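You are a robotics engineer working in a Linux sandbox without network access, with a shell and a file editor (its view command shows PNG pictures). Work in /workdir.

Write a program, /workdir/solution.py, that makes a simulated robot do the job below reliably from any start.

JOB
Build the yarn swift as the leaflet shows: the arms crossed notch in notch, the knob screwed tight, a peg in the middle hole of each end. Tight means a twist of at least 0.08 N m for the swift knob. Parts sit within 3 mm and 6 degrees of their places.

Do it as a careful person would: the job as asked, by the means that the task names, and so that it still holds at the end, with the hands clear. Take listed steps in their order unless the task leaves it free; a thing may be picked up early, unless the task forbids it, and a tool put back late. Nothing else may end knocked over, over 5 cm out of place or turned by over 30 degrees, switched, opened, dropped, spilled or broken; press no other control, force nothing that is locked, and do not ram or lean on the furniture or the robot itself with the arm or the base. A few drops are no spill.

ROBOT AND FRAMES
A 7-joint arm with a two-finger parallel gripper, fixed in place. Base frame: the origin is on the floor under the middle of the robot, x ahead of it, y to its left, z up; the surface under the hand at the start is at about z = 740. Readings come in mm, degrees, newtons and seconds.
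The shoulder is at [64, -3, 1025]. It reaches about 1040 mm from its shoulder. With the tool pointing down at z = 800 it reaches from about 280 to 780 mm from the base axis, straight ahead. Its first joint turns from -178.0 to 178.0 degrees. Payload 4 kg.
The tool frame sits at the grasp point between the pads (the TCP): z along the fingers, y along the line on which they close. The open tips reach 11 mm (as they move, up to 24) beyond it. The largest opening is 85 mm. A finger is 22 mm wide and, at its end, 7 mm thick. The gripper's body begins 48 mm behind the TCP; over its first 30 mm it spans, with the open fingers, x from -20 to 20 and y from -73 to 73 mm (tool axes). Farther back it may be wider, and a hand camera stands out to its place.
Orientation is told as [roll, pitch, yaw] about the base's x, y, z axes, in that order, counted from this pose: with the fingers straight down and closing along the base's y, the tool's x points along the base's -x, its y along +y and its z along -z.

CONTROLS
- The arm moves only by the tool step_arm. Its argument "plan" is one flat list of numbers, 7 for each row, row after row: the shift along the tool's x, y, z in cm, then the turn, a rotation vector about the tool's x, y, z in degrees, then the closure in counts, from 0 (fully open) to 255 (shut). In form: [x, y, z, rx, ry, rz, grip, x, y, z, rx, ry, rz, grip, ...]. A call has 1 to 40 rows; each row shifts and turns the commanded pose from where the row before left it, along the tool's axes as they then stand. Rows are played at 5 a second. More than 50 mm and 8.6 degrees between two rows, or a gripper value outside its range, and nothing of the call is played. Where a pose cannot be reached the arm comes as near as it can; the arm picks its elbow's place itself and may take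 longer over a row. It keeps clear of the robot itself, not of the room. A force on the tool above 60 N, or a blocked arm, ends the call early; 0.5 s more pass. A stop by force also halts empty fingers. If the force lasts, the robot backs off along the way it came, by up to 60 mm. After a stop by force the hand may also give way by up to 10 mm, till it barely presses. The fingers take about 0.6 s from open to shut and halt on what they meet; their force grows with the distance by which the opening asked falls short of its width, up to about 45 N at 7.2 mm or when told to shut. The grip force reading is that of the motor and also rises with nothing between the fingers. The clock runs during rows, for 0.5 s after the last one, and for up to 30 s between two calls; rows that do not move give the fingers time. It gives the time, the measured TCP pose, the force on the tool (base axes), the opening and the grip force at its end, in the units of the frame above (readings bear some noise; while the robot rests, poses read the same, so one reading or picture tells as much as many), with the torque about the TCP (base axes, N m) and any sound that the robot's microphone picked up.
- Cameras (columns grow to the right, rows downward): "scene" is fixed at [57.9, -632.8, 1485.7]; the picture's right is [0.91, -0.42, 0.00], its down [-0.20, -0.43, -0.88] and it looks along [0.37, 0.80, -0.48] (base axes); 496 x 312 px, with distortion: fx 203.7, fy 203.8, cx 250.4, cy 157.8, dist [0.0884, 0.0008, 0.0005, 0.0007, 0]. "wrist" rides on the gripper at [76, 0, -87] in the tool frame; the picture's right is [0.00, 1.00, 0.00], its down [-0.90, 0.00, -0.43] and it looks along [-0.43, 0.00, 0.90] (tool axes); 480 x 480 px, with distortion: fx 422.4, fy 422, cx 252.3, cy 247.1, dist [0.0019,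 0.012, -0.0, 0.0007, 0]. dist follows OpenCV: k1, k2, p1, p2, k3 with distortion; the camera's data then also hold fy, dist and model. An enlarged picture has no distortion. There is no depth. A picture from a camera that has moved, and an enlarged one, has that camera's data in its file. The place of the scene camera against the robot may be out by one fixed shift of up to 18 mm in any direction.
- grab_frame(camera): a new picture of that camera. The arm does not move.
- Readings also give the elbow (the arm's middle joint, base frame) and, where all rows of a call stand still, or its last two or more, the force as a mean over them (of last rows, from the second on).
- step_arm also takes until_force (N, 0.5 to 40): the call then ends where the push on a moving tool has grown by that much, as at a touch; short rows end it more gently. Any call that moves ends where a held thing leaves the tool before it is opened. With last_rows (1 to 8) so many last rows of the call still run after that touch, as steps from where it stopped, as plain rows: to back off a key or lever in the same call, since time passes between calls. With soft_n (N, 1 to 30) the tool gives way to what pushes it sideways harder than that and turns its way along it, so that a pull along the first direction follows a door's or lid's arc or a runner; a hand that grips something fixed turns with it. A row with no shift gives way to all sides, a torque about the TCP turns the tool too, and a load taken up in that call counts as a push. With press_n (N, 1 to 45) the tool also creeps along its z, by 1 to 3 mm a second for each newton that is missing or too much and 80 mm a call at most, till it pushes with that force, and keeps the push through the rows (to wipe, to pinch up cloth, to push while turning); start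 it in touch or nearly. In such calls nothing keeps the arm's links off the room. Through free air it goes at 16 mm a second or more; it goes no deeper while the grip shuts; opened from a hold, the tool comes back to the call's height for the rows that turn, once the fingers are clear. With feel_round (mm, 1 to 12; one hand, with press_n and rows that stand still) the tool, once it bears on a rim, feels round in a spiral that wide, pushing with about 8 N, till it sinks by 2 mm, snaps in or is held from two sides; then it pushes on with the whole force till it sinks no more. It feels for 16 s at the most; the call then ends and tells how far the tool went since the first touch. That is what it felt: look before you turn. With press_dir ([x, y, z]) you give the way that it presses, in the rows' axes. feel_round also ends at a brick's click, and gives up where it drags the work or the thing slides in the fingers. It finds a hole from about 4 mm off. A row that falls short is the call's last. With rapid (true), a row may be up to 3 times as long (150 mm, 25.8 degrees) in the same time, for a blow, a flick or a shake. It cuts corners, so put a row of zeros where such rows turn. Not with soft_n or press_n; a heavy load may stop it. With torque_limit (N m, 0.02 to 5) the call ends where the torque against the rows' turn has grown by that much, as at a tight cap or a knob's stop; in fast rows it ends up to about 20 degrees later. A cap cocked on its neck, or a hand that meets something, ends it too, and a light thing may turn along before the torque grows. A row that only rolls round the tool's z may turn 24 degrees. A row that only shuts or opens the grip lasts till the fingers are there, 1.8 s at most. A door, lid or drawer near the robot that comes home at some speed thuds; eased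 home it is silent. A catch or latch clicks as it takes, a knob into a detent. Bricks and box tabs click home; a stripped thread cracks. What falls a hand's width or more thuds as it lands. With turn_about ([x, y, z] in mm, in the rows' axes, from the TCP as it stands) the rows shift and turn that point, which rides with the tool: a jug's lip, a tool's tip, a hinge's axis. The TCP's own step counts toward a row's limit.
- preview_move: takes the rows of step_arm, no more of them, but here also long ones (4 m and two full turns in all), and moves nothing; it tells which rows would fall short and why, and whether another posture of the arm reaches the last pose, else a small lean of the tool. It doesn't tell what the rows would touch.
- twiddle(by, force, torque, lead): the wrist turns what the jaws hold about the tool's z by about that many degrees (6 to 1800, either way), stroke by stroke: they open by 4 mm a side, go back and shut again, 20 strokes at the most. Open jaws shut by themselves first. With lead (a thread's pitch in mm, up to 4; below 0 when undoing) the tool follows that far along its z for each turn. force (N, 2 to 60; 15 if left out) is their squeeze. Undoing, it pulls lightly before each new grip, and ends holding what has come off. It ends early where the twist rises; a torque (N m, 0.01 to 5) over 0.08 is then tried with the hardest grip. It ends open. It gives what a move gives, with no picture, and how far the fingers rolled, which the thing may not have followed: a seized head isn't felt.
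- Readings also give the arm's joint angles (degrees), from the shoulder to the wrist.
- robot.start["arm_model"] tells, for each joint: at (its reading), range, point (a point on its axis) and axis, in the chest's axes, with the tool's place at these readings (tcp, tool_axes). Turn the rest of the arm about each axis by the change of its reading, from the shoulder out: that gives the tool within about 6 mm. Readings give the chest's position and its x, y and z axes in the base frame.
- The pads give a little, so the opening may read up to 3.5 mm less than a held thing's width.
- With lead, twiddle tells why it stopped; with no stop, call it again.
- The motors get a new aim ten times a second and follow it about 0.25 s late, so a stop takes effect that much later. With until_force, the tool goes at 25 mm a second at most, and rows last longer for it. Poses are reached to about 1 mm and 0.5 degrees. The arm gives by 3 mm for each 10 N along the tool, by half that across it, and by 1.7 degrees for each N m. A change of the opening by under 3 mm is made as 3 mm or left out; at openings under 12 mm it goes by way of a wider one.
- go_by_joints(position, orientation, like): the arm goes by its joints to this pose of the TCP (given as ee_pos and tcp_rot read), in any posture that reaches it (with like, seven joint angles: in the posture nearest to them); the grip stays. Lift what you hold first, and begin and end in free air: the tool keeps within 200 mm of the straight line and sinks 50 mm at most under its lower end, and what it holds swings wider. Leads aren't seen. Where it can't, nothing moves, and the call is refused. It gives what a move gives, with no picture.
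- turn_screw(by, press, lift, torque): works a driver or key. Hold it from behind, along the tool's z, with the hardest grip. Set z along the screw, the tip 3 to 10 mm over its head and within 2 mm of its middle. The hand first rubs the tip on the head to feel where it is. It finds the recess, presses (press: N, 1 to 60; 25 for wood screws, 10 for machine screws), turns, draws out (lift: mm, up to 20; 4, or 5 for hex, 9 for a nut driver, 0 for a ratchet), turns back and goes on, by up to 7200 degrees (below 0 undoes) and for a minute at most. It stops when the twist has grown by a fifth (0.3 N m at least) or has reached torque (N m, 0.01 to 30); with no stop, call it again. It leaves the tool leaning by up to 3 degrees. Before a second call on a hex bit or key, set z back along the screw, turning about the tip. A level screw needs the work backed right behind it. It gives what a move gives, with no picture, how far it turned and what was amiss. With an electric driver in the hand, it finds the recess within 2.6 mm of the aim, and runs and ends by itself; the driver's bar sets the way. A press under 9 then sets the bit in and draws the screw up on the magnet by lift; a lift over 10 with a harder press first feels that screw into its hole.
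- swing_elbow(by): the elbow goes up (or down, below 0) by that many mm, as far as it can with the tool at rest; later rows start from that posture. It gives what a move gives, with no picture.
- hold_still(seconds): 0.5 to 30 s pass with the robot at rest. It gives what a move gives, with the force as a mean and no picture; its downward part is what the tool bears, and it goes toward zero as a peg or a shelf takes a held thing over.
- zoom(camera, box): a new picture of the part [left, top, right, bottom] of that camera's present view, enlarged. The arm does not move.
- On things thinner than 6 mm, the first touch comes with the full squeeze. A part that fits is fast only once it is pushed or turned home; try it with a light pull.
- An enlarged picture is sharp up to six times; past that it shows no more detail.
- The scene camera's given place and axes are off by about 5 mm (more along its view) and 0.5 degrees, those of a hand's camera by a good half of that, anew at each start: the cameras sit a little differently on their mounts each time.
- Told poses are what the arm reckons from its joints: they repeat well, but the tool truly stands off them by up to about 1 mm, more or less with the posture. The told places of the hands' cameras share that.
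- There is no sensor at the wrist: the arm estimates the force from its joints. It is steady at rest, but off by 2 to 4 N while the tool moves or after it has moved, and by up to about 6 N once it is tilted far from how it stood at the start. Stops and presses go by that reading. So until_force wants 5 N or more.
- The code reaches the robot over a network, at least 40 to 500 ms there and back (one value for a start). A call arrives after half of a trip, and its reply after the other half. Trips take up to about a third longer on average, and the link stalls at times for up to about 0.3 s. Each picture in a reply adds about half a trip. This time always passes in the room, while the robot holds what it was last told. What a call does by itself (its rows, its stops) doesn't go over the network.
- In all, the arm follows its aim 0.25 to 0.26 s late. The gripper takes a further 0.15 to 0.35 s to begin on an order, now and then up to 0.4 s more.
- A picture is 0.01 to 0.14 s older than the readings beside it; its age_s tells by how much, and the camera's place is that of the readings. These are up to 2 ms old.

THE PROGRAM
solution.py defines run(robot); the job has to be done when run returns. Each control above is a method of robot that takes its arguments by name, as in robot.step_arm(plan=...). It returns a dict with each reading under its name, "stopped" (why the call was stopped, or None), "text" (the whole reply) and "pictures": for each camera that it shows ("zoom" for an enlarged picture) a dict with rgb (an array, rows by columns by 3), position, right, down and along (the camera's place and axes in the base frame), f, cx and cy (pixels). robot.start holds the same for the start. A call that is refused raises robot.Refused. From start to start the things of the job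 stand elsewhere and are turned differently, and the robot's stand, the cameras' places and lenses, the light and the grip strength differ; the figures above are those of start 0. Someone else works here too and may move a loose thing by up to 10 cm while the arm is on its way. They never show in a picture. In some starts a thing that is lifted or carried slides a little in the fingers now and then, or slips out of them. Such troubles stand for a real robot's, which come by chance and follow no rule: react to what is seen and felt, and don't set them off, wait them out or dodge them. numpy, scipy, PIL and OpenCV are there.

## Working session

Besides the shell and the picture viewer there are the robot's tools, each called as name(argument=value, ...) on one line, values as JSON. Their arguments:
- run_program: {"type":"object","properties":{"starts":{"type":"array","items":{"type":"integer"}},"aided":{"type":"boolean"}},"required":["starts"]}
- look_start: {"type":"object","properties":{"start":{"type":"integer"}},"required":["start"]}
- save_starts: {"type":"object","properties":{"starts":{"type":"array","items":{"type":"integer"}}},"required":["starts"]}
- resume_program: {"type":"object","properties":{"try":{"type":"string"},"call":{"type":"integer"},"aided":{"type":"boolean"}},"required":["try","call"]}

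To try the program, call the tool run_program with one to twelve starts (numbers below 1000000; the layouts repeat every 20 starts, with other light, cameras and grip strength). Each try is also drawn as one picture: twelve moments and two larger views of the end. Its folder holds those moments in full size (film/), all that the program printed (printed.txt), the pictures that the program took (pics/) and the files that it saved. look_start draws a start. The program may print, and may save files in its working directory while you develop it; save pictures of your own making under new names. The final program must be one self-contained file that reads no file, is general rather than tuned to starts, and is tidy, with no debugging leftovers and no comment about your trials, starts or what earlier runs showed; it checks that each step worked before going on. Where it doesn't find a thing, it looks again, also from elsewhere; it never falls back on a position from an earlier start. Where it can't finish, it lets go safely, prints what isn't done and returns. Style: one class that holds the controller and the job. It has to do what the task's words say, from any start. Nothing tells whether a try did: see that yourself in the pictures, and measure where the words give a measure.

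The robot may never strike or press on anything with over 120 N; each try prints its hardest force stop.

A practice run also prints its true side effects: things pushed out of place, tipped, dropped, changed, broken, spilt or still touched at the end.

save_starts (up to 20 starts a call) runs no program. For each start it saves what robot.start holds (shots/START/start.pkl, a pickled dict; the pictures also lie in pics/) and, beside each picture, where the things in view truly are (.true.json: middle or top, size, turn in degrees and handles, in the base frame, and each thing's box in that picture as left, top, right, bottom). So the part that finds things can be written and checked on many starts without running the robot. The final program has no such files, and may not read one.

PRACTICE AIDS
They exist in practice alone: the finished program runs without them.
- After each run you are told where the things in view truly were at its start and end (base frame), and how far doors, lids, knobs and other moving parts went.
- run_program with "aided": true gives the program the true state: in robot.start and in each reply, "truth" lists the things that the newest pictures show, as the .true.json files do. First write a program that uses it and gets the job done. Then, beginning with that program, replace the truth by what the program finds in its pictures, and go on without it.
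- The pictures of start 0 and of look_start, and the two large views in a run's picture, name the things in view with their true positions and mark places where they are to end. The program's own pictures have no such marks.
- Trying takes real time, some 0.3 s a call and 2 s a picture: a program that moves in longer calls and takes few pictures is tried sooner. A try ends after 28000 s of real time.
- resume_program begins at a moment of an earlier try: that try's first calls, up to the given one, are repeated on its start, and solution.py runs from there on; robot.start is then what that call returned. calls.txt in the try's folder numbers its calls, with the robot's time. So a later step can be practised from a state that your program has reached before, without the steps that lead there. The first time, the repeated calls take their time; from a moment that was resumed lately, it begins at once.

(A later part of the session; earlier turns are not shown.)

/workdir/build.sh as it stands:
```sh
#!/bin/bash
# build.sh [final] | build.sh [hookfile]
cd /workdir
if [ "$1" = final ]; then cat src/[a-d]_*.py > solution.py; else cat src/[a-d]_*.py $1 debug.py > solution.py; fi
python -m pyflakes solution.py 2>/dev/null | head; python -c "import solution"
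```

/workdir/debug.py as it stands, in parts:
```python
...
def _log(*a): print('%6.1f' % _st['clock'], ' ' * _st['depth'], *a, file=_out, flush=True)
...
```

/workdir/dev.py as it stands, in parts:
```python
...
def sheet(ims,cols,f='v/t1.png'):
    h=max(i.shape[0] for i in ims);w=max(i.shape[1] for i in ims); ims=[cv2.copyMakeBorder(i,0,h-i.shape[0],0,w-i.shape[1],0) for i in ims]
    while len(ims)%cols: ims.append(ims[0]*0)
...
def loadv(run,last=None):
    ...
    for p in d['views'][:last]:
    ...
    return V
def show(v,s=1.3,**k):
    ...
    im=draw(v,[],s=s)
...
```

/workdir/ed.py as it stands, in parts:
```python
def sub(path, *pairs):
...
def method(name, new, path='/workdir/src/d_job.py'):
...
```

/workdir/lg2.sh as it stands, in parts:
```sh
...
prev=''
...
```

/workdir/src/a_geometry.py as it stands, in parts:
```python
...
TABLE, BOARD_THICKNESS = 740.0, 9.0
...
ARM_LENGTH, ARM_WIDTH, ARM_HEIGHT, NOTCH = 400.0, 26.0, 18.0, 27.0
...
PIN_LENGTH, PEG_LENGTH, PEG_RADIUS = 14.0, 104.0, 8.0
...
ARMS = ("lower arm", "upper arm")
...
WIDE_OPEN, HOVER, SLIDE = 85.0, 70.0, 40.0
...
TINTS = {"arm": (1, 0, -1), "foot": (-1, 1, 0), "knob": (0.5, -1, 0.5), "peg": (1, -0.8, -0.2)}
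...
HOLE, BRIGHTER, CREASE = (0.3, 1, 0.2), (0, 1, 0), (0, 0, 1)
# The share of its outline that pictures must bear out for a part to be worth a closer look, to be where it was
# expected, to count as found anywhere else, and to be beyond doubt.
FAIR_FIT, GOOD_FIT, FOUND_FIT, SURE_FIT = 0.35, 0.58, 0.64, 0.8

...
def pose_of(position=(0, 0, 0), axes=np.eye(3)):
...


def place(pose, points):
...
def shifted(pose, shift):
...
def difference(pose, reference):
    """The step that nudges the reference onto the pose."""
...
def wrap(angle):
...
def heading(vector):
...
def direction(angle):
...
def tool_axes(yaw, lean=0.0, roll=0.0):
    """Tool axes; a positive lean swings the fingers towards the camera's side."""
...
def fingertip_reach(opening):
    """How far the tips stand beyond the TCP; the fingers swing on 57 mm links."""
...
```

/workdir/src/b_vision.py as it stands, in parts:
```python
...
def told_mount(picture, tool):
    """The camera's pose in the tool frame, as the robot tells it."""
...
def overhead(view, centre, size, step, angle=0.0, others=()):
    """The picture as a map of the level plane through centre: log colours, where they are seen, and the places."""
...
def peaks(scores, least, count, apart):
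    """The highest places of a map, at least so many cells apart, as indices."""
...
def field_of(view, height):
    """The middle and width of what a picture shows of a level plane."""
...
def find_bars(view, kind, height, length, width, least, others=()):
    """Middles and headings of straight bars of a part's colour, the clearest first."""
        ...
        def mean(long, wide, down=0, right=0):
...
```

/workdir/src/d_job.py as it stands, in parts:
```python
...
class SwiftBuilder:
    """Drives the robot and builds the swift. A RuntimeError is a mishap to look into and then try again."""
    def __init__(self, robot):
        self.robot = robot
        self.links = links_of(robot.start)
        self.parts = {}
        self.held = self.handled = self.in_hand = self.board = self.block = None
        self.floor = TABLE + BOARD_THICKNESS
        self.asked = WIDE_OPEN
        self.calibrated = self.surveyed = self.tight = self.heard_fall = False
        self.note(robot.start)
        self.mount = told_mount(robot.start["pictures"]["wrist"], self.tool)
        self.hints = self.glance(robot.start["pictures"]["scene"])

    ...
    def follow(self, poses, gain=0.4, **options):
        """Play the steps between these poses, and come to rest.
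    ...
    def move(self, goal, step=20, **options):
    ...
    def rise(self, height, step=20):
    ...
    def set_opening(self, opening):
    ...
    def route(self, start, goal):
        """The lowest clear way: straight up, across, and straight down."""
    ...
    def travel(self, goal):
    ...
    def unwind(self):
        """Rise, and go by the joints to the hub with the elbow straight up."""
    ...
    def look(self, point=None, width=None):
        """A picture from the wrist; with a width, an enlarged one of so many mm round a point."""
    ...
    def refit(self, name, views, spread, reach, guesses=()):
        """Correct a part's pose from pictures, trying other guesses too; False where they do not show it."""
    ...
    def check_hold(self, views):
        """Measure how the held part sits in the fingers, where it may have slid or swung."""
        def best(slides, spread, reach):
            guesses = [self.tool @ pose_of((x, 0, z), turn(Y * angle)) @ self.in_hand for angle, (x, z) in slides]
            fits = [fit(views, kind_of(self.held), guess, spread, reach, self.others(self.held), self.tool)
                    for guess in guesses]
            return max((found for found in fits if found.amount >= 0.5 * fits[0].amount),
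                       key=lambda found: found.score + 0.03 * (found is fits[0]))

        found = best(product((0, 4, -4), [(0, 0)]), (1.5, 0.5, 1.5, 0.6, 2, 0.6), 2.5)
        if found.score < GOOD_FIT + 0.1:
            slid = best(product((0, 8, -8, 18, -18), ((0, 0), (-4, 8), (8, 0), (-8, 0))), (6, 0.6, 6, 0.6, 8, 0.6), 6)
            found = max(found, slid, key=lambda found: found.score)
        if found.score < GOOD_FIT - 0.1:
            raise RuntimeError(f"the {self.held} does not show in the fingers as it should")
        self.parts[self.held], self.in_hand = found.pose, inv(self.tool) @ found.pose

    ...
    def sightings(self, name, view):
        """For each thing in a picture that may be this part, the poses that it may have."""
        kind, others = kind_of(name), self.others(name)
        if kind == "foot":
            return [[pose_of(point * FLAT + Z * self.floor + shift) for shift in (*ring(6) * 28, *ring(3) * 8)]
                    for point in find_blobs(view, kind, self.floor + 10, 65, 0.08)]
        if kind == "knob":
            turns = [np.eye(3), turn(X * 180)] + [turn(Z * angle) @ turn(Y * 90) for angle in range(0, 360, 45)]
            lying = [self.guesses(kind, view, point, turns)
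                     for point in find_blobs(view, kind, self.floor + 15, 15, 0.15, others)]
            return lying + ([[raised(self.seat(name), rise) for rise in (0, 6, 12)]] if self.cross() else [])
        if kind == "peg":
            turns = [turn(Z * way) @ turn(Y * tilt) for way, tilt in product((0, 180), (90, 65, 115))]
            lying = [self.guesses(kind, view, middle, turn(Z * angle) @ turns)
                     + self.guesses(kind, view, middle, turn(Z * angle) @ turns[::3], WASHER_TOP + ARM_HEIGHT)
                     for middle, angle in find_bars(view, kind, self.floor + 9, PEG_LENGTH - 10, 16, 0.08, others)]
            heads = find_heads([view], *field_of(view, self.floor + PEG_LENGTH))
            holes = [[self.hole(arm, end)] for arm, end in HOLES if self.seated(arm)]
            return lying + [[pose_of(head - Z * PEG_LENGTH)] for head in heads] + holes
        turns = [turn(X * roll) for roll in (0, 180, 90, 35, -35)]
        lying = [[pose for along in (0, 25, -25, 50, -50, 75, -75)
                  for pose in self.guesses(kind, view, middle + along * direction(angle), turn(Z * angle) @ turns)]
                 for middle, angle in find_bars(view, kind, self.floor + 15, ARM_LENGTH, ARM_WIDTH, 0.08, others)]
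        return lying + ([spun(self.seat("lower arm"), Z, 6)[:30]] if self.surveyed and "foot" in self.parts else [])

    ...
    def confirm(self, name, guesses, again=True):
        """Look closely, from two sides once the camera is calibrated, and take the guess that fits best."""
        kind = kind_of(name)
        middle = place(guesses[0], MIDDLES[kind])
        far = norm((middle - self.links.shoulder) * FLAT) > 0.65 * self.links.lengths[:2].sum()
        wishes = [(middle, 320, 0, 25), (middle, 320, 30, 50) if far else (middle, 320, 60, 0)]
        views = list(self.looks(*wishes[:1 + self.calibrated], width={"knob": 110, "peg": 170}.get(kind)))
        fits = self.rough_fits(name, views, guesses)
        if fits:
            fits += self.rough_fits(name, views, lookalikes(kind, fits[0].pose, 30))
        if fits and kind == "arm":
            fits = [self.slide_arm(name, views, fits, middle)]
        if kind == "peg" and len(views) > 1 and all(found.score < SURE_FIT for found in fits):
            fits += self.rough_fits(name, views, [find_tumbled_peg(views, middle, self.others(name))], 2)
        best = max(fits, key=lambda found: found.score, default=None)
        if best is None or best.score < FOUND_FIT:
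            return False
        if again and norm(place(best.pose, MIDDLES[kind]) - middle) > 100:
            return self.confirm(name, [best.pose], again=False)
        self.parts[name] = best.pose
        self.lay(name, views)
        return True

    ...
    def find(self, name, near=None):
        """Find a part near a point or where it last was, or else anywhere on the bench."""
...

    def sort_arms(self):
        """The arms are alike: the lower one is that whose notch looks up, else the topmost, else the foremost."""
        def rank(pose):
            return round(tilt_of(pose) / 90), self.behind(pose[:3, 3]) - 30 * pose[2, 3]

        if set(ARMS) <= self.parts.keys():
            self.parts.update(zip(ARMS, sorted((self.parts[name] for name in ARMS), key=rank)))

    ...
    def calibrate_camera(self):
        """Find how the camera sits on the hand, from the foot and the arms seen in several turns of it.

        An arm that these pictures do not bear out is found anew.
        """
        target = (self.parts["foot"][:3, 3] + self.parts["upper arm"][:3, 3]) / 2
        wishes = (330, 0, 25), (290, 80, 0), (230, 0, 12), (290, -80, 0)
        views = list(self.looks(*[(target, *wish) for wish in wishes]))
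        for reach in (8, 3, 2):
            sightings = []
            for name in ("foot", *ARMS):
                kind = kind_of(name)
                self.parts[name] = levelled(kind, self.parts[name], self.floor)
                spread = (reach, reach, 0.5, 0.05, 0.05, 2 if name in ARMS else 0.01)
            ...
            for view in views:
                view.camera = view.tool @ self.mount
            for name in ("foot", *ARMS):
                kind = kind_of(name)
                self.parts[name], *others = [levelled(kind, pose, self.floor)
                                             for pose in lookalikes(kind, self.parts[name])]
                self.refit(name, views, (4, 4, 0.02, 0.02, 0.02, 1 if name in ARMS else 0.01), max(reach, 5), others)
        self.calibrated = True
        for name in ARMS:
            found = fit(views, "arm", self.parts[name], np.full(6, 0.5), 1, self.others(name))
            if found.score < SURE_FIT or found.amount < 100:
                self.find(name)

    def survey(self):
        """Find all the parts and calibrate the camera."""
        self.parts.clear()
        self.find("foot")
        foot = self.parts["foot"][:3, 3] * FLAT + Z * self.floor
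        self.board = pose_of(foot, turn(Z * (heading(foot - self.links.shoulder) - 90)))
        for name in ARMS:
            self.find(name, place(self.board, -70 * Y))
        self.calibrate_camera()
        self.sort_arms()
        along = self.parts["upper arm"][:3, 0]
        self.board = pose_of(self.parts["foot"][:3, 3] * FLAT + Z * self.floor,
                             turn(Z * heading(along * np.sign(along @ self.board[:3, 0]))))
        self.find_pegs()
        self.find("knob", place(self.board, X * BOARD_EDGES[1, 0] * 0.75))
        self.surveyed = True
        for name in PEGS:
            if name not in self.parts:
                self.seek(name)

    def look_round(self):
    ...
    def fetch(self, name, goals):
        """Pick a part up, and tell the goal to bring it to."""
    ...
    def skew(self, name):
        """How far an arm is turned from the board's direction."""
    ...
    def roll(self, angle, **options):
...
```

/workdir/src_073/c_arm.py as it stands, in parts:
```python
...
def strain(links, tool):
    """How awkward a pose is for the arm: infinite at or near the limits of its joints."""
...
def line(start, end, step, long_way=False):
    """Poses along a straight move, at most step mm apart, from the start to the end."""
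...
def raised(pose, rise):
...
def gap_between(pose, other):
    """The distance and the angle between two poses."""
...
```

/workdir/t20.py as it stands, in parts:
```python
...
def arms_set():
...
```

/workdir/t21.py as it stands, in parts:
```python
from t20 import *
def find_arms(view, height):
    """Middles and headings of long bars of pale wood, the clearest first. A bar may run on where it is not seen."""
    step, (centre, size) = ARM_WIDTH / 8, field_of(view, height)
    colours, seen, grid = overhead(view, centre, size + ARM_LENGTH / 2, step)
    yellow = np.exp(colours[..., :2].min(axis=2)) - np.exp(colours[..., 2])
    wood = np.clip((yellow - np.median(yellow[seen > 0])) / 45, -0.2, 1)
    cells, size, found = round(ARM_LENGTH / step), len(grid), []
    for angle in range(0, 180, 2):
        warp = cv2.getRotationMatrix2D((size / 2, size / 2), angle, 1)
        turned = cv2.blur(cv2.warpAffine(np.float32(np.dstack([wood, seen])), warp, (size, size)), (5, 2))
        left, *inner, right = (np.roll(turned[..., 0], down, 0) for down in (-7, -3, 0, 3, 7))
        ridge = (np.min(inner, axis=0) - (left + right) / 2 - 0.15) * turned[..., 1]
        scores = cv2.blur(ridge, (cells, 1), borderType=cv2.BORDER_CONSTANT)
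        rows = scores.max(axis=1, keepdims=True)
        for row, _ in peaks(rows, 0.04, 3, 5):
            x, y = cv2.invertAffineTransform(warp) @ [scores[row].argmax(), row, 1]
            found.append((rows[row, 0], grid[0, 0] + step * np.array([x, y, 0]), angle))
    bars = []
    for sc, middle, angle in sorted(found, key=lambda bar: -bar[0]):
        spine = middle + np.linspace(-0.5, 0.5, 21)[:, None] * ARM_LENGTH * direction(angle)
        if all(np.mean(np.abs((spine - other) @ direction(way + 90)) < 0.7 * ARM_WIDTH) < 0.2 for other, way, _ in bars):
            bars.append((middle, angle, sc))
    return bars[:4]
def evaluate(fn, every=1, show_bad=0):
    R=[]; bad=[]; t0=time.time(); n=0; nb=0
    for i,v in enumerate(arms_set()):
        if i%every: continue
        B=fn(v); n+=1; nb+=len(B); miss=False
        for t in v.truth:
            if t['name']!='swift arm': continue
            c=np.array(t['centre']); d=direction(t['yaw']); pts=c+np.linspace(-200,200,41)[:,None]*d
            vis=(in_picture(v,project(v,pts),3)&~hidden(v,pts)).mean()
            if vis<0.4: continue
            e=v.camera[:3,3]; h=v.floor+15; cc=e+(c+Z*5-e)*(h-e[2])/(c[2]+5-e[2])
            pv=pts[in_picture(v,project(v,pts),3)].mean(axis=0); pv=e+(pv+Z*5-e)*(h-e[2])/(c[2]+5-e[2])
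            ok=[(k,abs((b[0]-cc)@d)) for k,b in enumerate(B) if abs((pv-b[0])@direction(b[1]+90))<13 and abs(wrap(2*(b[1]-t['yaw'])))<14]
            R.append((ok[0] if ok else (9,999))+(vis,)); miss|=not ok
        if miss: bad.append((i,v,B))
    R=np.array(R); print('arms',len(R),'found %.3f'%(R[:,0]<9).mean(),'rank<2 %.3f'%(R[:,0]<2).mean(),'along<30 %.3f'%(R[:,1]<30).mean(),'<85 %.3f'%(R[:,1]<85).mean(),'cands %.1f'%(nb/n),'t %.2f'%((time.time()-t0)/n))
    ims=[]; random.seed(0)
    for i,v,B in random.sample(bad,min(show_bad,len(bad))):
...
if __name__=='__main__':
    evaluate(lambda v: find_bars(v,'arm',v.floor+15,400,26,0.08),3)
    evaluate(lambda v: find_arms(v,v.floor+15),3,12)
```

View /workdir/v/t1.png

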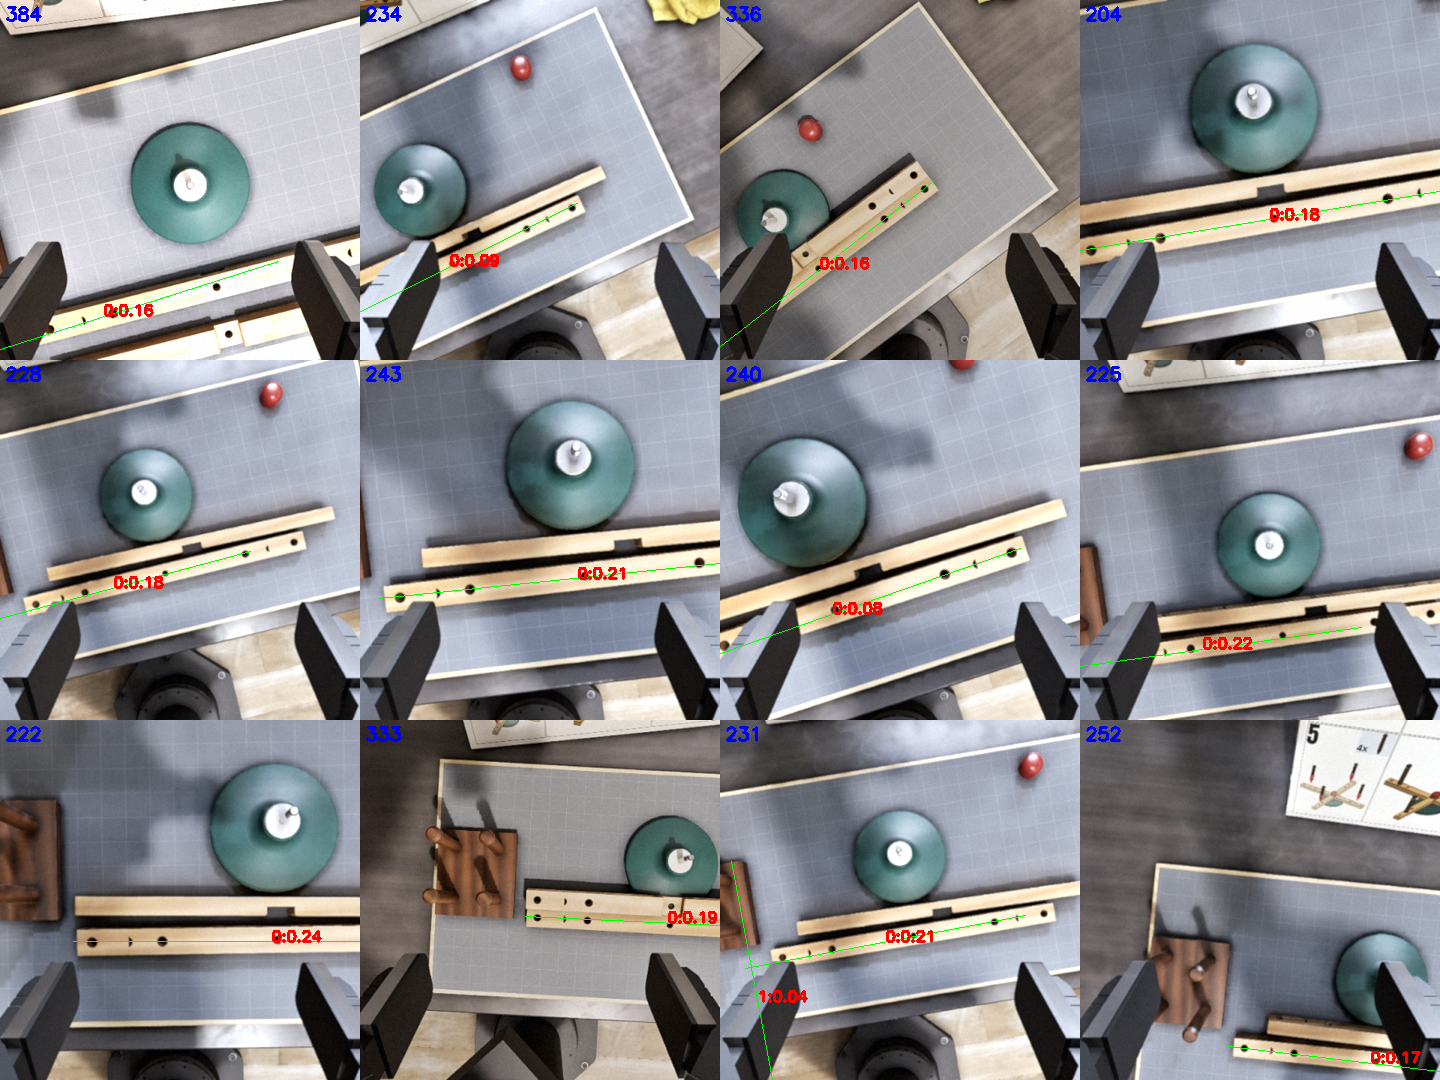

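```bash
cd /workdir; cat > t22.py <<'E'
from t21 import *
import t21
SET=list(v for i,v in enumerate(arms_set()) if i%3==0)
t21.arms_set=lambda: iter(SET)
def make(inn=2,fl=6,bias=0.15,sat=0,scale=45,near=0.6,share=0.35,wf=0.5,least=0.04):
  def find_arms(view):
    height=view.floor+15
    step, (centre, size) = ARM_WIDTH / 8, field_of(view, height)
    colours, seen, grid = overhead(view, centre, size + ARM_LENGTH / 2, step)
    colours=np.exp(colours)-15
    yellow = colours[..., :2].min(axis=2) - colours[..., 2] + sat*np.maximum(0,colours[...,1]-235)
    wood = np.clip((yellow - np.median(yellow[seen > 0])) / scale, -0.2, 1)
    cells, size, found = round(ARM_LENGTH / step), len(grid), []
    for angle in range(0, 180, 2):
        warp = cv2.getRotationMatrix2D((size / 2, size / 2), angle, 1)
        turned = cv2.blur(cv2.warpAffine(np.float32(np.dstack([wood, seen])), warp, (size, size)), (5, 1))
        left, *inner, right = (np.roll(turned[..., 0], down, 0) for down in (-fl, -inn, 0, inn, fl))
        ridge = (np.min(inner, axis=0) - (left + right) *wf - bias) * turned[..., 1]
        scores = cv2.blur(ridge, (cells, 3), borderType=cv2.BORDER_CONSTANT)
        rows = scores.max(axis=1, keepdims=True)
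        for row, _ in peaks(rows, least, 3, 4):
            x, y = cv2.invertAffineTransform(warp) @ [scores[row].argmax(), row, 1]
            found.append((rows[row, 0], grid[0, 0] + step * np.array([x, y, 0]), angle))
    bars = []
    for sc, middle, angle in sorted(found, key=lambda bar: -bar[0]):
        spine = middle + np.linspace(-0.5, 0.5, 21)[:, None] * ARM_LENGTH * direction(angle)
        if all(np.mean(np.abs((spine - other) @ direction(way + 90)) < near * ARM_WIDTH) < share for other, way, _ in bars):
            bars.append((middle, angle, sc))
    return bars[:4]
  return find_arms
if __name__=='__main__':
    for k in eval(sys.argv[1]):
        print(k,end=' '); evaluate(make(**k),1,12)
E
python t22.py "[{},dict(fl=7),dict(sat=2),dict(wf=0.35,bias=0.25),dict(wf=0.35,bias=0.25,sat=2,scale=35),dict(wf=0.3,bias=0.3,sat=2,share=0.2,near=0.5)]"
```

```text
{} arms 206 found 0.966 rank<2 0.956 along<30 0.762 <85 0.883 cands 2.7 t 0.13
{'fl': 7} arms 206 found 0.981 rank<2 0.971 along<30 0.782 <85 0.922 cands 3.1 t 0.11
{'sat': 2} arms 206 found 0.976 rank<2 0.966 along<30 0.801 <85 0.937 cands 3.0 t 0.13
{'wf': 0.35, 'bias': 0.25} arms 206 found 0.971 rank<2 0.956 along<30 0.752 <85 0.869 cands 2.8 t 0.13
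{'wf': 0.35, 'bias': 0.25, 'sat': 2, 'scale': 35} arms 206 found 0.995 rank<2 0.990 along<30 0.796 <85 0.942 cands 3.3 t 0.15
{'wf': 0.3, 'bias': 0.3, 'sat': 2, 'share': 0.2, 'near': 0.5} arms 206 found 0.976 rank<2 0.961 along<30 0.767 <85 0.903 cands 2.5 t 0.13
```

```bash
cd /workdir; python t22.py "[dict(fl=7,wf=0.35,bias=0.25,sat=2,scale=35),dict(fl=7,wf=0.5,bias=0.15,sat=2,scale=35),dict(fl=7,wf=0.35,bias=0.2,sat=2,scale=35),dict(fl=7,wf=0.35,bias=0.15,sat=2,scale=35,least=0.06),dict(fl=7,wf=0.35,bias=0.2,sat=1.5,scale=40,share=0.25,near=0.5),dict(fl=7,wf=0.35,bias=0.2,sat=2,scale=35,share=0.25,near=0.5)]"
```

```text
{'fl': 7, 'wf': 0.35, 'bias': 0.25, 'sat': 2, 'scale': 35} arms 206 found 0.990 rank<2 0.985 along<30 0.801 <85 0.937 cands 3.5 t 0.14
{'fl': 7, 'wf': 0.5, 'bias': 0.15, 'sat': 2, 'scale': 35} arms 206 found 0.995 rank<2 0.985 along<30 0.786 <85 0.922 cands 3.5 t 0.11
{'fl': 7, 'wf': 0.35, 'bias': 0.2, 'sat': 2, 'scale': 35} arms 206 found 1.000 rank<2 0.985 along<30 0.801 <85 0.947 cands 3.6 t 0.12
{'fl': 7, 'wf': 0.35, 'bias': 0.15, 'sat': 2, 'scale': 35, 'least': 0.06} arms 206 found 1.000 rank<2 0.990 along<30 0.806 <85 0.947 cands 3.5 t 0.15
{'fl': 7, 'wf': 0.35, 'bias': 0.2, 'sat': 1.5, 'scale': 40, 'share': 0.25, 'near': 0.5} arms 206 found 1.000 rank<2 0.995 along<30 0.796 <85 0.951 cands 3.4 t 0.13
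{'fl': 7, 'wf': 0.35, 'bias': 0.2, 'sat': 2, 'scale': 35, 'share': 0.25, 'near': 0.5} arms 206 found 1.000 rank<2 0.990 along<30 0.801 <85 0.947 cands 3.6 t 0.14
```

```bash
cd /workdir; cp -r src src_079; cat > /tmp/e.py <<'E'
from ed import *
B='/workdir/src/b_vision.py'
method('find_bars','''
def find_arms(view, height):
    """Middles and headings of long bars of pale wood, the clearest first. A bar may run on where it is not seen."""
    step, (centre, size) = ARM_WIDTH / 8, field_of(view, height)
    colours, seen, grid = overhead(view, centre, size + ARM_LENGTH / 2, step)
    red, green, blue = np.moveaxis(np.exp(colours), 2, 0)
    yellow = np.minimum(red, green) - blue + 1.5 * np.maximum(0, green - 250)
    wood = np.clip((yellow - np.median(yellow[seen > 0])) / 40, -0.2, 1)
    found, bars = [], []
    for angle, turned, locate in turned_maps([wood, seen], grid, 2):
        strips = cv2.blur(turned, (5, 1))
        left, *inner, right = (np.roll(strips[..., 0], down, 0) for down in (-7, -2, 0, 2, 7))
        ridge = (np.min(inner, axis=0) - 0.35 * (left + right) - 0.2) * strips[..., 1]
        scores = cv2.blur(ridge, (round(ARM_LENGTH / step), 3), borderType=cv2.BORDER_CONSTANT)
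        found += [(scores[row].max(), locate(row, scores[row].argmax()), angle)
                  for row, _ in peaks(scores.max(axis=1, keepdims=True), 0.04, 3, 4)]
    for _, middle, angle in sorted(found, key=lambda bar: -bar[0]):
        spine = middle + np.linspace(-0.5, 0.5, 21)[:, None] * ARM_LENGTH * direction(angle)
        if all(np.mean(np.abs((spine - other) @ direction(way + 90)) < ARM_WIDTH / 2) < 0.25 for other, way in bars):
            bars.append((middle, angle))
    return bars[:3]


def find_lying_pegs(view, height, others):
    """Middles and headings of short bars of the pegs' colour, the clearest first."""
    length, width = PEG_LENGTH - 10, 2 * PEG_RADIUS
    colours, seen, grid = overhead(view, *field_of(view, height), width / 8, others=others)
    tint, cells = colours @ TINTS["peg"], round(8 * length / width)
    wood = np.clip(tint - np.median(tint[seen > 0]), -0.1, 0.5)
    found, bars = [], []
    for angle, turned, locate in turned_maps([wood * seen, seen], grid, np.degrees(0.5 * width / length)):
        def mean(long, wide, down=0, right=0):
            sums = np.roll(cv2.blur(turned, (long, wide), borderType=cv2.BORDER_CONSTANT), (down, right), (0, 1))
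            return np.where(sums[..., 1] > 0.5, sums[..., 0] / np.maximum(sums[..., 1], 0.5), np.nan)

        ends = np.fmax(mean(5, 7, right=cells // 2 + 4), mean(5, 7, right=-cells // 2 - 4))
        scores = mean(cells, 7) - np.fmax(mean(cells, 3, 7), mean(cells, 3, -7)) - 0.15 * np.nan_to_num(ends)
        found += [(scores[peak], locate(*peak), angle) for peak in peaks(scores, 0.08, 5, 8)]
    for _, middle, angle in sorted(found, key=lambda bar: -bar[0]):
        if all(abs((middle - other) @ direction(way + 90)) > width or abs((middle - other) @ direction(way)) > length
               or abs(wrap(2 * (angle - way))) > 40 for other, way in bars):
            bars.append((middle, angle))
    return bars[:4]
''',B)
sub(B,'''def find_arms(view, height):''','''def turned_maps(layers, grid, spacing):
    """For each heading, the maps turned so that their rows run along it, and a function from their cells to places."""
    stack, size, step = np.float32(np.dstack(layers)), len(grid), norm(grid[0, 1] - grid[0, 0])
    for angle in np.arange(0, 180, spacing):
        warp = cv2.getRotationMatrix2D((size / 2, size / 2), angle, 1)
        back = np.r_[step * cv2.invertAffineTransform(warp), [[0, 0, 0]]]
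        yield angle, cv2.warpAffine(stack, warp, (size, size)), lambda row, column: grid[0, 0] + back @ [column, row, 1]


def find_arms(view, height):''')
sub(J,'find_bars(view, kind, self.floor + 9, PEG_LENGTH - 10, 16, 0.08, others)','find_lying_pegs(view, self.floor + 9, others)',
 'find_bars(view, kind, self.floor + 15, ARM_LENGTH, ARM_WIDTH, 0.08, others)','find_arms(view, self.floor + 15)')
E
PYTHONPATH=. python /tmp/e.py
cat > t23.py <<'E'
import dev
from t21 import *
evaluate(lambda v: dev.find_arms(v,v.floor+15),2)
old={}; exec(open('src_079/a_geometry.py').read()+open('src_079/b_vision.py').read(),old)
for i,v in enumerate(arms_set()):
    if i%60==0:
        a=old['find_bars'](v,'peg',v.floor+9,94,16,0.08,[]); b=find_lying_pegs(v,v.floor+9,[])
        print(len(a),len(b),max([norm(x[0]-y[0])+abs(x[1]-y[1]) for x,y in zip(a,b)],default=0))
E
python t23.py
cat > h_slide.py <<'E'
LIMIT = 600
def HOOK(b):
    b.unwind(); b.survey()
    for name, push, dy, off, yaw in (('lower arm', 3, 20, 35, 0), ('lower arm', 8, -20, 35, 0), ('lower arm', 15, 20, 35, 0), ('upper arm', 5, 20, 0, 90), ('lower arm', 5, -20, 60, 90)):
        pose = b.parts[name]; way = b.board[:3, 1] * dy
        tools = [pose_of(pose[:3, 3] + off * pose[:3, 0] + Z * (9 + fingertip_reach(0)), tool_axes(heading(pose[:3, 0]) + yaw + k)) for k in (0, 180)]
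        tool = min(tools, key=lambda t: strain(b.links, t))
        b.set_opening(0); b.travel(raised(tool, 30)); b.move(raised(tool, 2), 8)
        b.follow([b.aim] * 4, press_n=push); _log('PRESSED', difference(b.tool, tool), b.force)
        b.move(shifted(b.aim, way), 4, press_n=push); _log('SLID', difference(b.tool, tool), b.force)
        b.rise(HOVER); b.set_opening(48)
        v = b.look(); b.refit(name, [v], (3, 3, 0.05, 0.05, 0.05, 2), 6, [shifted(pose, way * k) for k in (0.5, 1)])
        _log('RESULT', push, place(inv(b.board), b.parts[name][:3, 3]) - place(inv(b.board), pose[:3, 3]), difference(b.parts[name], pose)[3:])
    return True
E
./build.sh h_slide.py
```

```text
arms 292 found 0.983 rank<2 0.979 along<30 0.801 <85 0.938 cands 2.5 t 0.16
4 4 0.0
4 4 0.0
4 4 0.0
4 4 0.0
4 4 0.0
4 4 0.0
1 1 0.0
4 4 0.0
```

run_program(starts=[301,310], aided=true)

```text
start 301: the program ran to its end; ended at 183 s after 74 calls; force stops 0; side effects: none; picture: runs/080_start301/film.png
truly, at the start (base frame, mm): swift arm middle [395.0, 197.0, 758.0], turned -45.0 degrees; swift arm middle [436.0, 238.0, 758.0], turned -45.0 degrees; swift peg middle [296.0, 445.0, 802.0], turned -45.0 degrees; swift peg middle [254.0, 487.0, 802.0], turned -45.0 degrees; swift peg middle [346.0, 494.0, 802.0], turned -45.0 degrees; swift peg middle [303.0, 537.0, 802.0], turned -45.0 degrees; swift knob middle [620.0, 90.0, 762.0], turned 150.0 degrees; yarn swift project board middle [491.0, 293.0, 752.0], turned -45.0 degrees; swift foot middle [515.0, 317.0, 785.0], turned -45.0 degrees
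truly, at the end (base frame, mm): swift arm middle [395.0, 197.0, 758.0], turned -45.0 degrees; swift arm middle [436.0, 238.0, 758.0], turned -45.0 degrees; swift peg middle [296.0, 445.0, 802.0], turned -45.0 degrees; swift peg middle [254.0, 487.0, 802.0], turned -45.0 degrees; swift peg middle [346.0, 494.0, 802.0], turned -45.0 degrees; swift peg middle [303.0, 537.0, 802.0], turned -45.0 degrees; swift knob middle [620.0, 90.0, 762.0], turned 150.0 degrees; yarn swift project board middle [491.0, 293.0, 752.0], turned -45.0 degrees; swift foot middle [516.0, 318.0, 785.0], turned -45.0 degrees

start 310: the program ran to its end; ended at 183 s after 74 calls; force stops 0; side effects: none; picture: runs/080_start310/film.png
truly, at the start (base frame, mm): swift arm middle [395.0, 127.0, 758.0], turned -45.0 degrees; swift arm middle [436.0, 167.0, 758.0], turned -45.0 degrees; swift peg middle [296.0, 374.0, 802.0], turned -45.0 degrees; swift peg middle [254.0, 417.0, 802.0], turned -45.0 degrees; swift peg middle [346.0, 424.0, 802.0], turned -45.0 degrees; swift peg middle [303.0, 466.0, 802.0], turned -45.0 degrees; swift knob middle [646.0, 65.0, 762.0], turned -87.0 degrees
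truly, at the end (base frame, mm): swift arm middle [395.0, 127.0, 758.0], turned -45.0 degrees; swift arm middle [436.0, 167.0, 758.0], turned -45.0 degrees; swift peg middle [296.0, 374.0, 802.0], turned -45.0 degrees; swift peg middle [254.0, 417.0, 802.0], turned -45.0 degrees; swift peg middle [346.0, 424.0, 802.0], turned -45.0 degrees; swift peg middle [303.0, 466.0, 802.0], turned -45.0 degrees; swift knob middle [646.0, 65.0, 762.0], turned -87.0 degrees; yarn swift project board middle [491.0, 222.0, 752.0], turned -45.0 degrees; swift foot middle [515.0, 247.0, 785.0], turned -45.0 degrees
```

```bash
cd /workdir; grep -hE "PRESSED|SLID|RESULT|STOP" runs/080_start301/log.txt | cut -c1-170; grep -h RESULT runs/080_start310/log.txt; grep -E " (find|calibrate_camera|find_pegs|confirm) " runs/080_start310/log.txt | cut -c1-60
```

```text
 119.8  PRESSED [ 0.03  0.23  0.61  0.14 -0.14 -0.02] [-1.3, -0.4, 3.8]
 121.8  SLID [14.93 14.73  0.31  0.07 -0.07 -0.12] [0.6, -2.2, 2.2]
 125.3  RESULT 3 [-0.08 -0.31  0.01] [0.02 0.02 0.07]
 133.3  PRESSED [ 0.03 -0.38  0.19  0.    0.   -0.19] [-3.4, -1.7, 8.4]
 135.4  SLID [-12.87 -13.28   1.99   0.28  -0.28  -0.09] [-1.6, 1.3, 9.8]
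 138.8  RESULT 8 [-0.38  0.28  0.01] [ 0.01  0.01 -0.12]
 147.2  PRESSED [ 0.05  0.    0.37  0.14 -0.14  0.03] [-2.9, -2.9, 14.6]
 149.2  SLID [17.35 17.5  -0.63  0.57 -0.57  0.03] [0.8, 1.8, 8.3]
 152.7  RESULT 15 [ 0.15 -0.23 -0.  ] [-0.    0.    0.02]
 163.0  PRESSED [-0.27  0.34  0.31 -0.28 -0.    0.38] [-3.0, -2.0, 6.3]
 165.0  SLID [13.83 14.54  0.31 -0.42  0.14  0.38] [-3.0, -1.1, 7.0]
 168.5  RESULT 5 [-0.19  0.03 -0.  ] [-0.   -0.   -0.08]
 176.9  PRESSED [ 0.2   0.4   0.15  0.14 -0.    0.  ] [-2.8, -0.2, 6.6]
 179.0  SLID [-13.   -12.5    0.15   0.57  -0.28   0.01] [0.6, 1.6, 6.8]
 182.5  RESULT 5 [-0.16 -0.14 -0.  ] [-0.    0.   -0.02]
 124.4  RESULT 3 [-0.3   0.29  0.01] [0.02 0.02 0.02]
 138.2  RESULT 8 [-0.21  0.11  0.01] [ 0.01  0.01 -0.06]
 152.0  RESULT 15 [ 0.44 -0.14 -0.  ] [-0.   -0.    0.04]
 167.8  RESULT 5 [-0.3  -0.15  0.  ] [0.   0.   0.07]
 182.1  RESULT 5 [-0.24 -0.21 -0.  ] [-0.   -0.   -0.01]
   7.4   find foot
   9.7    confirm foot .
  14.0   find lower arm .
  17.9    confirm lower arm .
  28.8   find upper arm .
  34.1    confirm upper arm .
  88.9   find knob .
  95.6    confirm knob .
```

```bash
cd /workdir; cat > /tmp/e.py <<'E'
from ed import *
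sub(J,'''        if best is None or best.score < FOUND_FIT:
            return False
''','''        # The foot is like nothing else on the bench, and a fallen arm may hide much of it.
        if best is None or best.score < (POOR_FIT if kind == "foot" and self.surveyed else FOUND_FIT):
            return False
''',
'''        if found.score < GOOD_FIT - 0.1:''','''        if found.score < POOR_FIT:''',
'''        An arm that these pictures do not bear out is found anew.
        """
''','''        An arm that these pictures do not bear out is forgotten.
        """
        self.mount, self.floor = self.told_mount, TABLE + BOARD_THICKNESS
''',
'''            if found.score < SURE_FIT or found.amount < 100:
                self.find(name)
''','''            if found.score < SURE_FIT or found.amount < 100:
                del self.parts[name]
''',
'''        for name in ARMS:
            self.find(name, place(self.board, -70 * Y))
        self.calibrate_camera()
        self.sort_arms()
''','''        self.find_lost(ARMS)
        for _ in range(3):
            self.calibrate_camera()
            if not self.find_lost(ARMS):
                break
        self.sort_arms()
''',
'''        self.mount = told_mount(robot.start["pictures"]["wrist"], self.tool)
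''','''        self.mount = self.told_mount = told_mount(robot.start["pictures"]["wrist"], self.tool)
''',
'''    def sort_arms(self):''','''    def find_lost(self, names):
        """Find those of these parts whose places are not known, and tell which they were."""
        lost = [name for name in names if name not in self.parts]
        for name in lost:
            self.find(name, place(self.board, -130 * Y))
        return lost

    def sort_arms(self):''',
'''            if name not in self.parts:
                self.find(name)
            if name in ARMS and''','''            self.find_lost([name])
            if name in ARMS and''')
sub('/workdir/src/a_geometry.py','''# The share of its outline that pictures must bear out for a part to be worth a closer look, to be where it was
# expected, to count as found anywhere else, and to be beyond doubt.
FAIR_FIT, GOOD_FIT, FOUND_FIT, SURE_FIT = 0.35, 0.58, 0.64, 0.8''','''# The share of its outline that pictures must bear out for a part to be worth a closer look, to be where nothing else
# can be, to be where it was expected, to count as found anywhere else, and to be beyond doubt.
FAIR_FIT, POOR_FIT, GOOD_FIT, FOUND_FIT, SURE_FIT = 0.35, 0.48, 0.58, 0.64, 0.8''')
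E
PYTHONPATH=. python /tmp/e.py
cat > h_armdrop.py <<'E'
LIMIT = 900
import random as _rd
def HOOK(b):
    _rd.seed(int(b.robot.start['ee_pos'][0] * 10) + int(b.robot.start['pictures']['wrist']['rgb'].sum()))
    left = dict(globals().get('DROPS', {'lower arm': 1, 'upper arm': 1})); travel = SwiftBuilder.travel; fetch = SwiftBuilder.fetch; armed = []
    def _fetch(self, name, goals):
        r = fetch(self, name, goals); armed[:] = [name] * (left.get(name, 0) > 0); return r
    def _travel(self, goal):
        if not (armed and self.held): return travel(self, goal)
        name = armed.pop(); left[name] -= 1
        poses = self.route(self.aim, goal)
        if not poses: return travel(self, goal)
        fine = sum((line(p, q, 2) for p, q in zip(poses, poses[1:]) if gap_between(p, q).sum() > 0.1), [])
        share = _rd.uniform(0.2, 0.9); at = fine[int(share * len(fine))]
        k = min(range(len(poses)), key=lambda k: gap_between(poses[k], at).sum())
        self.follow(poses[:max(k, 1)] + line(poses[max(k, 1) - 1], at, 16))
        _log('DROP', name, '%.2f' % share, place(inv(self.board), self.parts[name][:3, 3]), round(self.skew(name)))
        self.held = None; self.set_opening(40); self.asked = 40
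        raise RuntimeError('test drop')
    def _knob(self): raise SystemError('arms done')
    SwiftBuilder.travel, SwiftBuilder.fetch, SwiftBuilder.fit_knob = _travel, _fetch, _knob
E
./build.sh h_armdrop.py
```

```text
(no output)
```

run_program(starts=[301,305,310,317,2,6], aided=true)

```text
start 301: the program ran to its end; ended at 848 s after 195 calls; force stops 0; side effects: none; picture: runs/081_start301/film.png
truly, at the start (base frame, mm): swift arm middle [395.0, 197.0, 758.0], turned -45.0 degrees; swift arm middle [436.0, 238.0, 758.0], turned -45.0 degrees; swift peg middle [296.0, 445.0, 802.0], turned -45.0 degrees; swift peg middle [254.0, 487.0, 802.0], turned -45.0 degrees; swift peg middle [346.0, 494.0, 802.0], turned -45.0 degrees; swift peg middle [303.0, 537.0, 802.0], turned -45.0 degrees; swift knob middle [620.0, 90.0, 762.0], turned 150.0 degrees; yarn swift project board middle [491.0, 293.0, 752.0], turned -45.0 degrees; swift foot middle [515.0, 317.0, 785.0], turned -45.0 degrees
truly, at the end (base frame, mm): swift arm middle [458.0, 260.0, 762.0], turned -45.0 degrees; swift arm middle [347.0, 323.0, 758.0], turned -44.0 degrees; swift peg middle [296.0, 445.0, 802.0], turned -45.0 degrees; swift peg middle [254.0, 487.0, 802.0], turned -45.0 degrees; swift peg middle [346.0, 494.0, 802.0], turned -45.0 degrees; swift peg middle [303.0, 537.0, 802.0], turned -45.0 degrees; swift knob middle [620.0, 90.0, 762.0], turned 150.0 degrees; swift foot middle [515.0, 318.0, 785.0], turned -45.0 degrees; yarn swift project board middle [491.0, 293.0, 752.0], turned -45.0 degrees; yarn swift leaflet middle [714.0, 533.0, 873.0], turned -43.0 degrees
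Trying again, as test drop.
Giving up, as the lower arm is out of the hand's reach.
Not done: the lower arm is not on the stud; the upper arm is not on the stud; the knob is not tight; no peg stands in 4 of the middle holes.

start 305: the program ran to its end; ended at 902 s after 293 calls; force stops 0; side effects: swift arm is still touched; picture: runs/081_start305/film.png
truly, at the start (base frame, mm): swift arm middle [466.0, 268.0, 758.0], turned -45.0 degrees; swift arm middle [506.0, 309.0, 758.0], turned -45.0 degrees; swift peg middle [367.0, 516.0, 802.0], turned -45.0 degrees; swift peg middle [324.0, 558.0, 802.0], turned -45.0 degrees; swift peg middle [416.0, 565.0, 802.0], turned -45.0 degrees; swift peg middle [374.0, 608.0, 802.0], turned -45.0 degrees; swift knob middle [797.0, 313.0, 762.0], turned 57.0 degrees
truly, at the end (base frame, mm): swift arm middle [526.0, 330.0, 762.0], turned -45.0 degrees; swift arm middle [520.0, 251.0, 758.0], turned -45.0 degrees; swift peg middle [367.0, 516.0, 802.0], turned -45.0 degrees; swift peg middle [324.0, 558.0, 802.0], turned -45.0 degrees; swift peg middle [416.0, 565.0, 802.0], turned -45.0 degrees; swift peg middle [374.0, 608.0, 802.0], turned -45.0 degrees; swift knob middle [798.0, 313.0, 762.0], turned 57.0 degrees; yarn swift project board middle [561.0, 364.0, 752.0], turned -45.0 degrees; swift foot middle [586.0, 388.0, 785.0], turned -45.0 degrees
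Trying again, as test drop.
Trying again, as the upper arm could not be gripped.
CRASH

start 310: the program ran to its end; ended at 587 s after 229 calls; force stops 0; side effects: none; picture: runs/081_start310/film.png
truly, at the start (base frame, mm): swift arm middle [395.0, 127.0, 758.0], turned -45.0 degrees; swift arm middle [436.0, 167.0, 758.0], turned -45.0 degrees; swift peg middle [296.0, 374.0, 802.0], turned -45.0 degrees; swift peg middle [254.0, 417.0, 802.0], turned -45.0 degrees; swift peg middle [346.0, 424.0, 802.0], turned -45.0 degrees; swift peg middle [303.0, 466.0, 802.0], turned -45.0 degrees; swift knob middle [646.0, 65.0, 762.0], turned -87.0 degrees
truly, at the end (base frame, mm): swift arm middle [516.0, 247.0, 798.0], turned -43.0 degrees; swift arm middle [516.0, 247.0, 798.0], turned 48.0 degrees; swift peg middle [296.0, 374.0, 802.0], turned -45.0 degrees; swift peg middle [254.0, 417.0, 802.0], turned -45.0 degrees; swift peg middle [346.0, 424.0, 802.0], turned -45.0 degrees; swift peg middle [303.0, 466.0, 802.0], turned -45.0 degrees; swift knob middle [643.0, 227.0, 762.0], turned -56.0 degrees; swift foot middle [515.0, 247.0, 785.0], turned -45.0 degrees; yarn swift project board middle [491.0, 222.0, 752.0], turned -45.0 degrees; yarn swift leaflet middle [640.0, 518.0, 873.0], turned -36.0 degrees
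Trying again, as test drop.
Trying again, as test drop.
CRASH

start 317: the program ran to its end; ended at 907 s after 274 calls; force stops 0; side effects: none; picture: runs/081_start317/film.png
truly, at the start (base frame, mm): swift arm middle [431.0, 162.0, 758.0], turned -45.0 degrees; swift arm middle [471.0, 202.0, 758.0], turned -45.0 degrees; swift peg middle [331.0, 410.0, 802.0], turned -45.0 degrees; swift peg middle [289.0, 452.0, 802.0], turned -45.0 degrees; swift peg middle [381.0, 459.0, 802.0], turned -45.0 degrees; swift peg middle [339.0, 501.0, 802.0], turned -45.0 degrees; swift knob middle [793.0, 45.0, 762.0], turned -39.0 degrees; yarn swift project board middle [526.0, 258.0, 752.0], turned -45.0 degrees; swift foot middle [551.0, 282.0, 785.0], turned -45.0 degrees
truly, at the end (base frame, mm): swift arm middle [550.0, 282.0, 798.0], turned -45.0 degrees; swift arm middle [512.0, 289.0, 812.0], turned 25.0 degrees; swift peg middle [331.0, 410.0, 802.0], turned -45.0 degrees; swift peg middle [289.0, 452.0, 802.0], turned -45.0 degrees; swift peg middle [381.0, 459.0, 802.0], turned -45.0 degrees; swift peg middle [339.0, 501.0, 802.0], turned -45.0 degrees; swift knob middle [793.0, 45.0, 762.0], turned -39.0 degrees; swift foot middle [551.0, 282.0, 785.0], turned -45.0 degrees; yarn swift project board middle [526.0, 258.0, 752.0], turned -45.0 degrees; yarn swift leaflet middle [798.0, 437.0, 873.0], turned -52.0 degrees
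Trying again, as the lower arm slipped out of the fingers.
Trying again, as test drop.
Trying again, as test drop.
CRASH

start 2: the program ran to its end; ended at 405 s after 148 calls; force stops 0; side effects: none; picture: runs/081_start2/film.png
truly, at the start (base frame, mm): swift arm middle [395.0, 268.0, 758.0], turned -45.0 degrees; swift arm middle [435.0, 308.0, 758.0], turned -45.0 degrees; swift peg middle [296.0, 516.0, 802.0], turned -45.0 degrees; swift peg middle [254.0, 558.0, 802.0], turned -45.0 degrees; swift peg middle [346.0, 565.0, 802.0], turned -45.0 degrees; swift peg middle [303.0, 608.0, 802.0], turned -45.0 degrees; swift knob middle [693.0, 290.0, 762.0], turned 170.0 degrees; yarn swift project board middle [491.0, 364.0, 752.0], turned -45.0 degrees; swift foot middle [515.0, 388.0, 785.0], turned -45.0 degrees
truly, at the end (base frame, mm): swift arm middle [515.0, 389.0, 798.0], turned -45.0 degrees; swift arm middle [515.0, 389.0, 798.0], turned 44.0 degrees; swift peg middle [296.0, 516.0, 802.0], turned -45.0 degrees; swift peg middle [254.0, 558.0, 802.0], turned -45.0 degrees; swift peg middle [346.0, 565.0, 802.0], turned -45.0 degrees; swift peg middle [303.0, 608.0, 802.0], turned -45.0 degrees; swift knob middle [693.0, 290.0, 762.0], turned 170.0 degrees; swift foot middle [515.0, 388.0, 785.0], turned -45.0 degrees; yarn swift project board middle [491.0, 364.0, 752.0], turned -45.0 degrees; yarn swift leaflet middle [759.0, 563.0, 873.0], turned -42.0 degrees
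Trying again, as test drop.
Trying again, as test drop.
CRASH

start 6: the program ran to its end; ended at 226 s after 67 calls; force stops 0; side effects: none; picture: runs/081_start6/film.png
truly, at the start (base frame, mm): swift arm middle [395.0, 127.0, 758.0], turned -45.0 degrees; swift arm middle [436.0, 167.0, 758.0], turned -45.0 degrees; swift peg middle [296.0, 374.0, 802.0], turned -45.0 degrees; swift peg middle [254.0, 417.0, 802.0], turned -45.0 degrees; swift peg middle [346.0, 424.0, 802.0], turned -45.0 degrees; swift peg middle [303.0, 466.0, 802.0], turned -45.0 degrees; swift knob middle [612.0, 13.0, 762.0], turned 180.0 degrees; swift foot middle [515.0, 247.0, 785.0], turned -45.0 degrees; yarn swift project board middle [491.0, 222.0, 752.0], turned -45.0 degrees
truly, at the end (base frame, mm): swift arm middle [461.0, 193.0, 762.0], turned -45.0 degrees; swift arm middle [435.0, 167.0, 758.0], turned -45.0 degrees; swift peg middle [296.0, 374.0, 802.0], turned -45.0 degrees; swift peg middle [254.0, 417.0, 802.0], turned -45.0 degrees; swift peg middle [346.0, 424.0, 802.0], turned -45.0 degrees; swift peg middle [303.0, 466.0, 802.0], turned -45.0 degrees; swift knob middle [612.0, 13.0, 762.0], turned 180.0 degrees; swift foot middle [515.0, 247.0, 785.0], turned -45.0 degrees; yarn swift project board middle [491.0, 222.0, 752.0], turned -45.0 degrees; yarn swift leaflet middle [744.0, 458.0, 873.0], turned -40.0 degrees
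Trying again, as test drop.
Giving up, as the lower arm is out of the hand's reach.
Not done: the lower arm is not on the stud; the upper arm is not on the stud; the knob is not tight; no peg stands in 4 of the middle holes.
```

```bash
cd /workdir; ./lg2.sh 081_start6 100; echo; ./lg2.sh 081_start301 100 | cut -c1-120 | head -50; cat > t24.py <<'E'
from dev import *
ims=[]
for a in sys.argv[1:]:
    run,t=a.split(':'); V=loadv(run); k=next((i for i,v in enumerate(V) if v.clock>=float(t)),len(V)-1)
    im=show(V[k],s=0.9); cv2.putText(im,'%s %.0f'%(run[-3:],V[k].clock),(5,20),0,0.6,(255,0,0),2); ims.append(im)
sheet(ims,4)
E
```

```text
107.8 fit_arm lower arm
135.9 DROP lower arm 0.89 [ 0.05 -60.91 93.88] 0
137.5 !! fit_arm RuntimeError('test drop')
147.4 look_round
158.1 find lower arm
  sc 0.86 n 206 [461.36 192.45 762.77] [-40.58 -40.45 0. ] h 134.9 err [ 0.4 -0.5 0.8] tilt 90 yaw -45.0
187.7 fit_arm lower arm
187.7 tip lower arm
187.7 park lower arm
187.7 roll_peg lower arm
187.7 uncover lower arm
187.7 park upper arm
187.7 drag upper arm .
187.7 shove upper arm .
187.7 !! uncover LookupError("the lower arm is out of the hand's reach") Traceback (most recent call last):

107.5 fit_arm lower arm
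133.9 DROP lower arm 0.61 [ -0.26 -98.38 77.63] 0
135.3 !! fit_arm RuntimeError('test drop')
145.9 look_round
156.3 find lower arm
  sc 0.75 n 101 [443.87 273.3 777.79] [40.26 40.77 0.27] h 135.4 err [-14.1 13.3 15.8] tilt 90 yaw -45.0
184.0 fit_arm lower arm
184.0 tip lower arm
184.0 park lower arm
222.8 find lower arm
  sc 0.74 n 103 [441.68 275.58 778.82] [40.21 40.81 0.93] h 135.4 err [-16.3 15.6 16.8] tilt 90 yaw -45.0
284.4 find lower arm
  sc 0.75 n 102 [441.95 276. 779.07] [40.26 40.76 1. ] h 135.3 err [-16. 16. 17.1] tilt 90 yaw -45.0
345.3 find lower arm
  sc 0.77 n 83 [456.84 260.09 762.19] [40.18 40.75 -2.83] h 135.4 err [-1.2 0.1 0.2] tilt 90 yaw -45.0
573.5 roll_peg lower arm
573.5 uncover lower arm
573.5 park upper arm
573.5 drag upper arm .
573.5 shove upper arm .
623.4 look_round
635.8 find upper arm
  sc 0.95 n 309 [404.57 266.97 757.07] [ -0. 0. -57.3] h 135.4 err [-0.4 -1. -0.9] tilt 180 yaw -45.0
661.8 tip lower arm
661.8 park lower arm
661.8 roll_peg lower arm
661.8 uncover lower arm
661.8 park upper arm
661.8 drag upper arm .
661.8 shove upper arm .
699.1 look_round
712.0 find upper arm
  sc 0.95 n 295 [376. 294.59 757.07] [ 0. -0. -57.3] h 135.6 err [-0. -0.4 -0.9] tilt 180 yaw -45.0
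741.0 tip lower arm
741.0 park lower arm
741.0 roll_peg lower arm
741.0 uncover lower arm
741.0 park upper arm
741.0 drag upper arm .
741.0 shove upper arm .
779.9 look_round
792.7 find upper arm
  sc 0.96 n 280 [347.27 322.97 757.07] [ -0. 0. -57.3] h 135.9 err [ 0.3 -0. -0.9] tilt 180 yaw -44.0
821.3 tip lower arm
821.3 park lower arm
821.3 roll_peg lower arm
821.3 uncover lower arm
821.3 park upper arm
821.3 drag upper arm .
821.3 shove upper arm .
```

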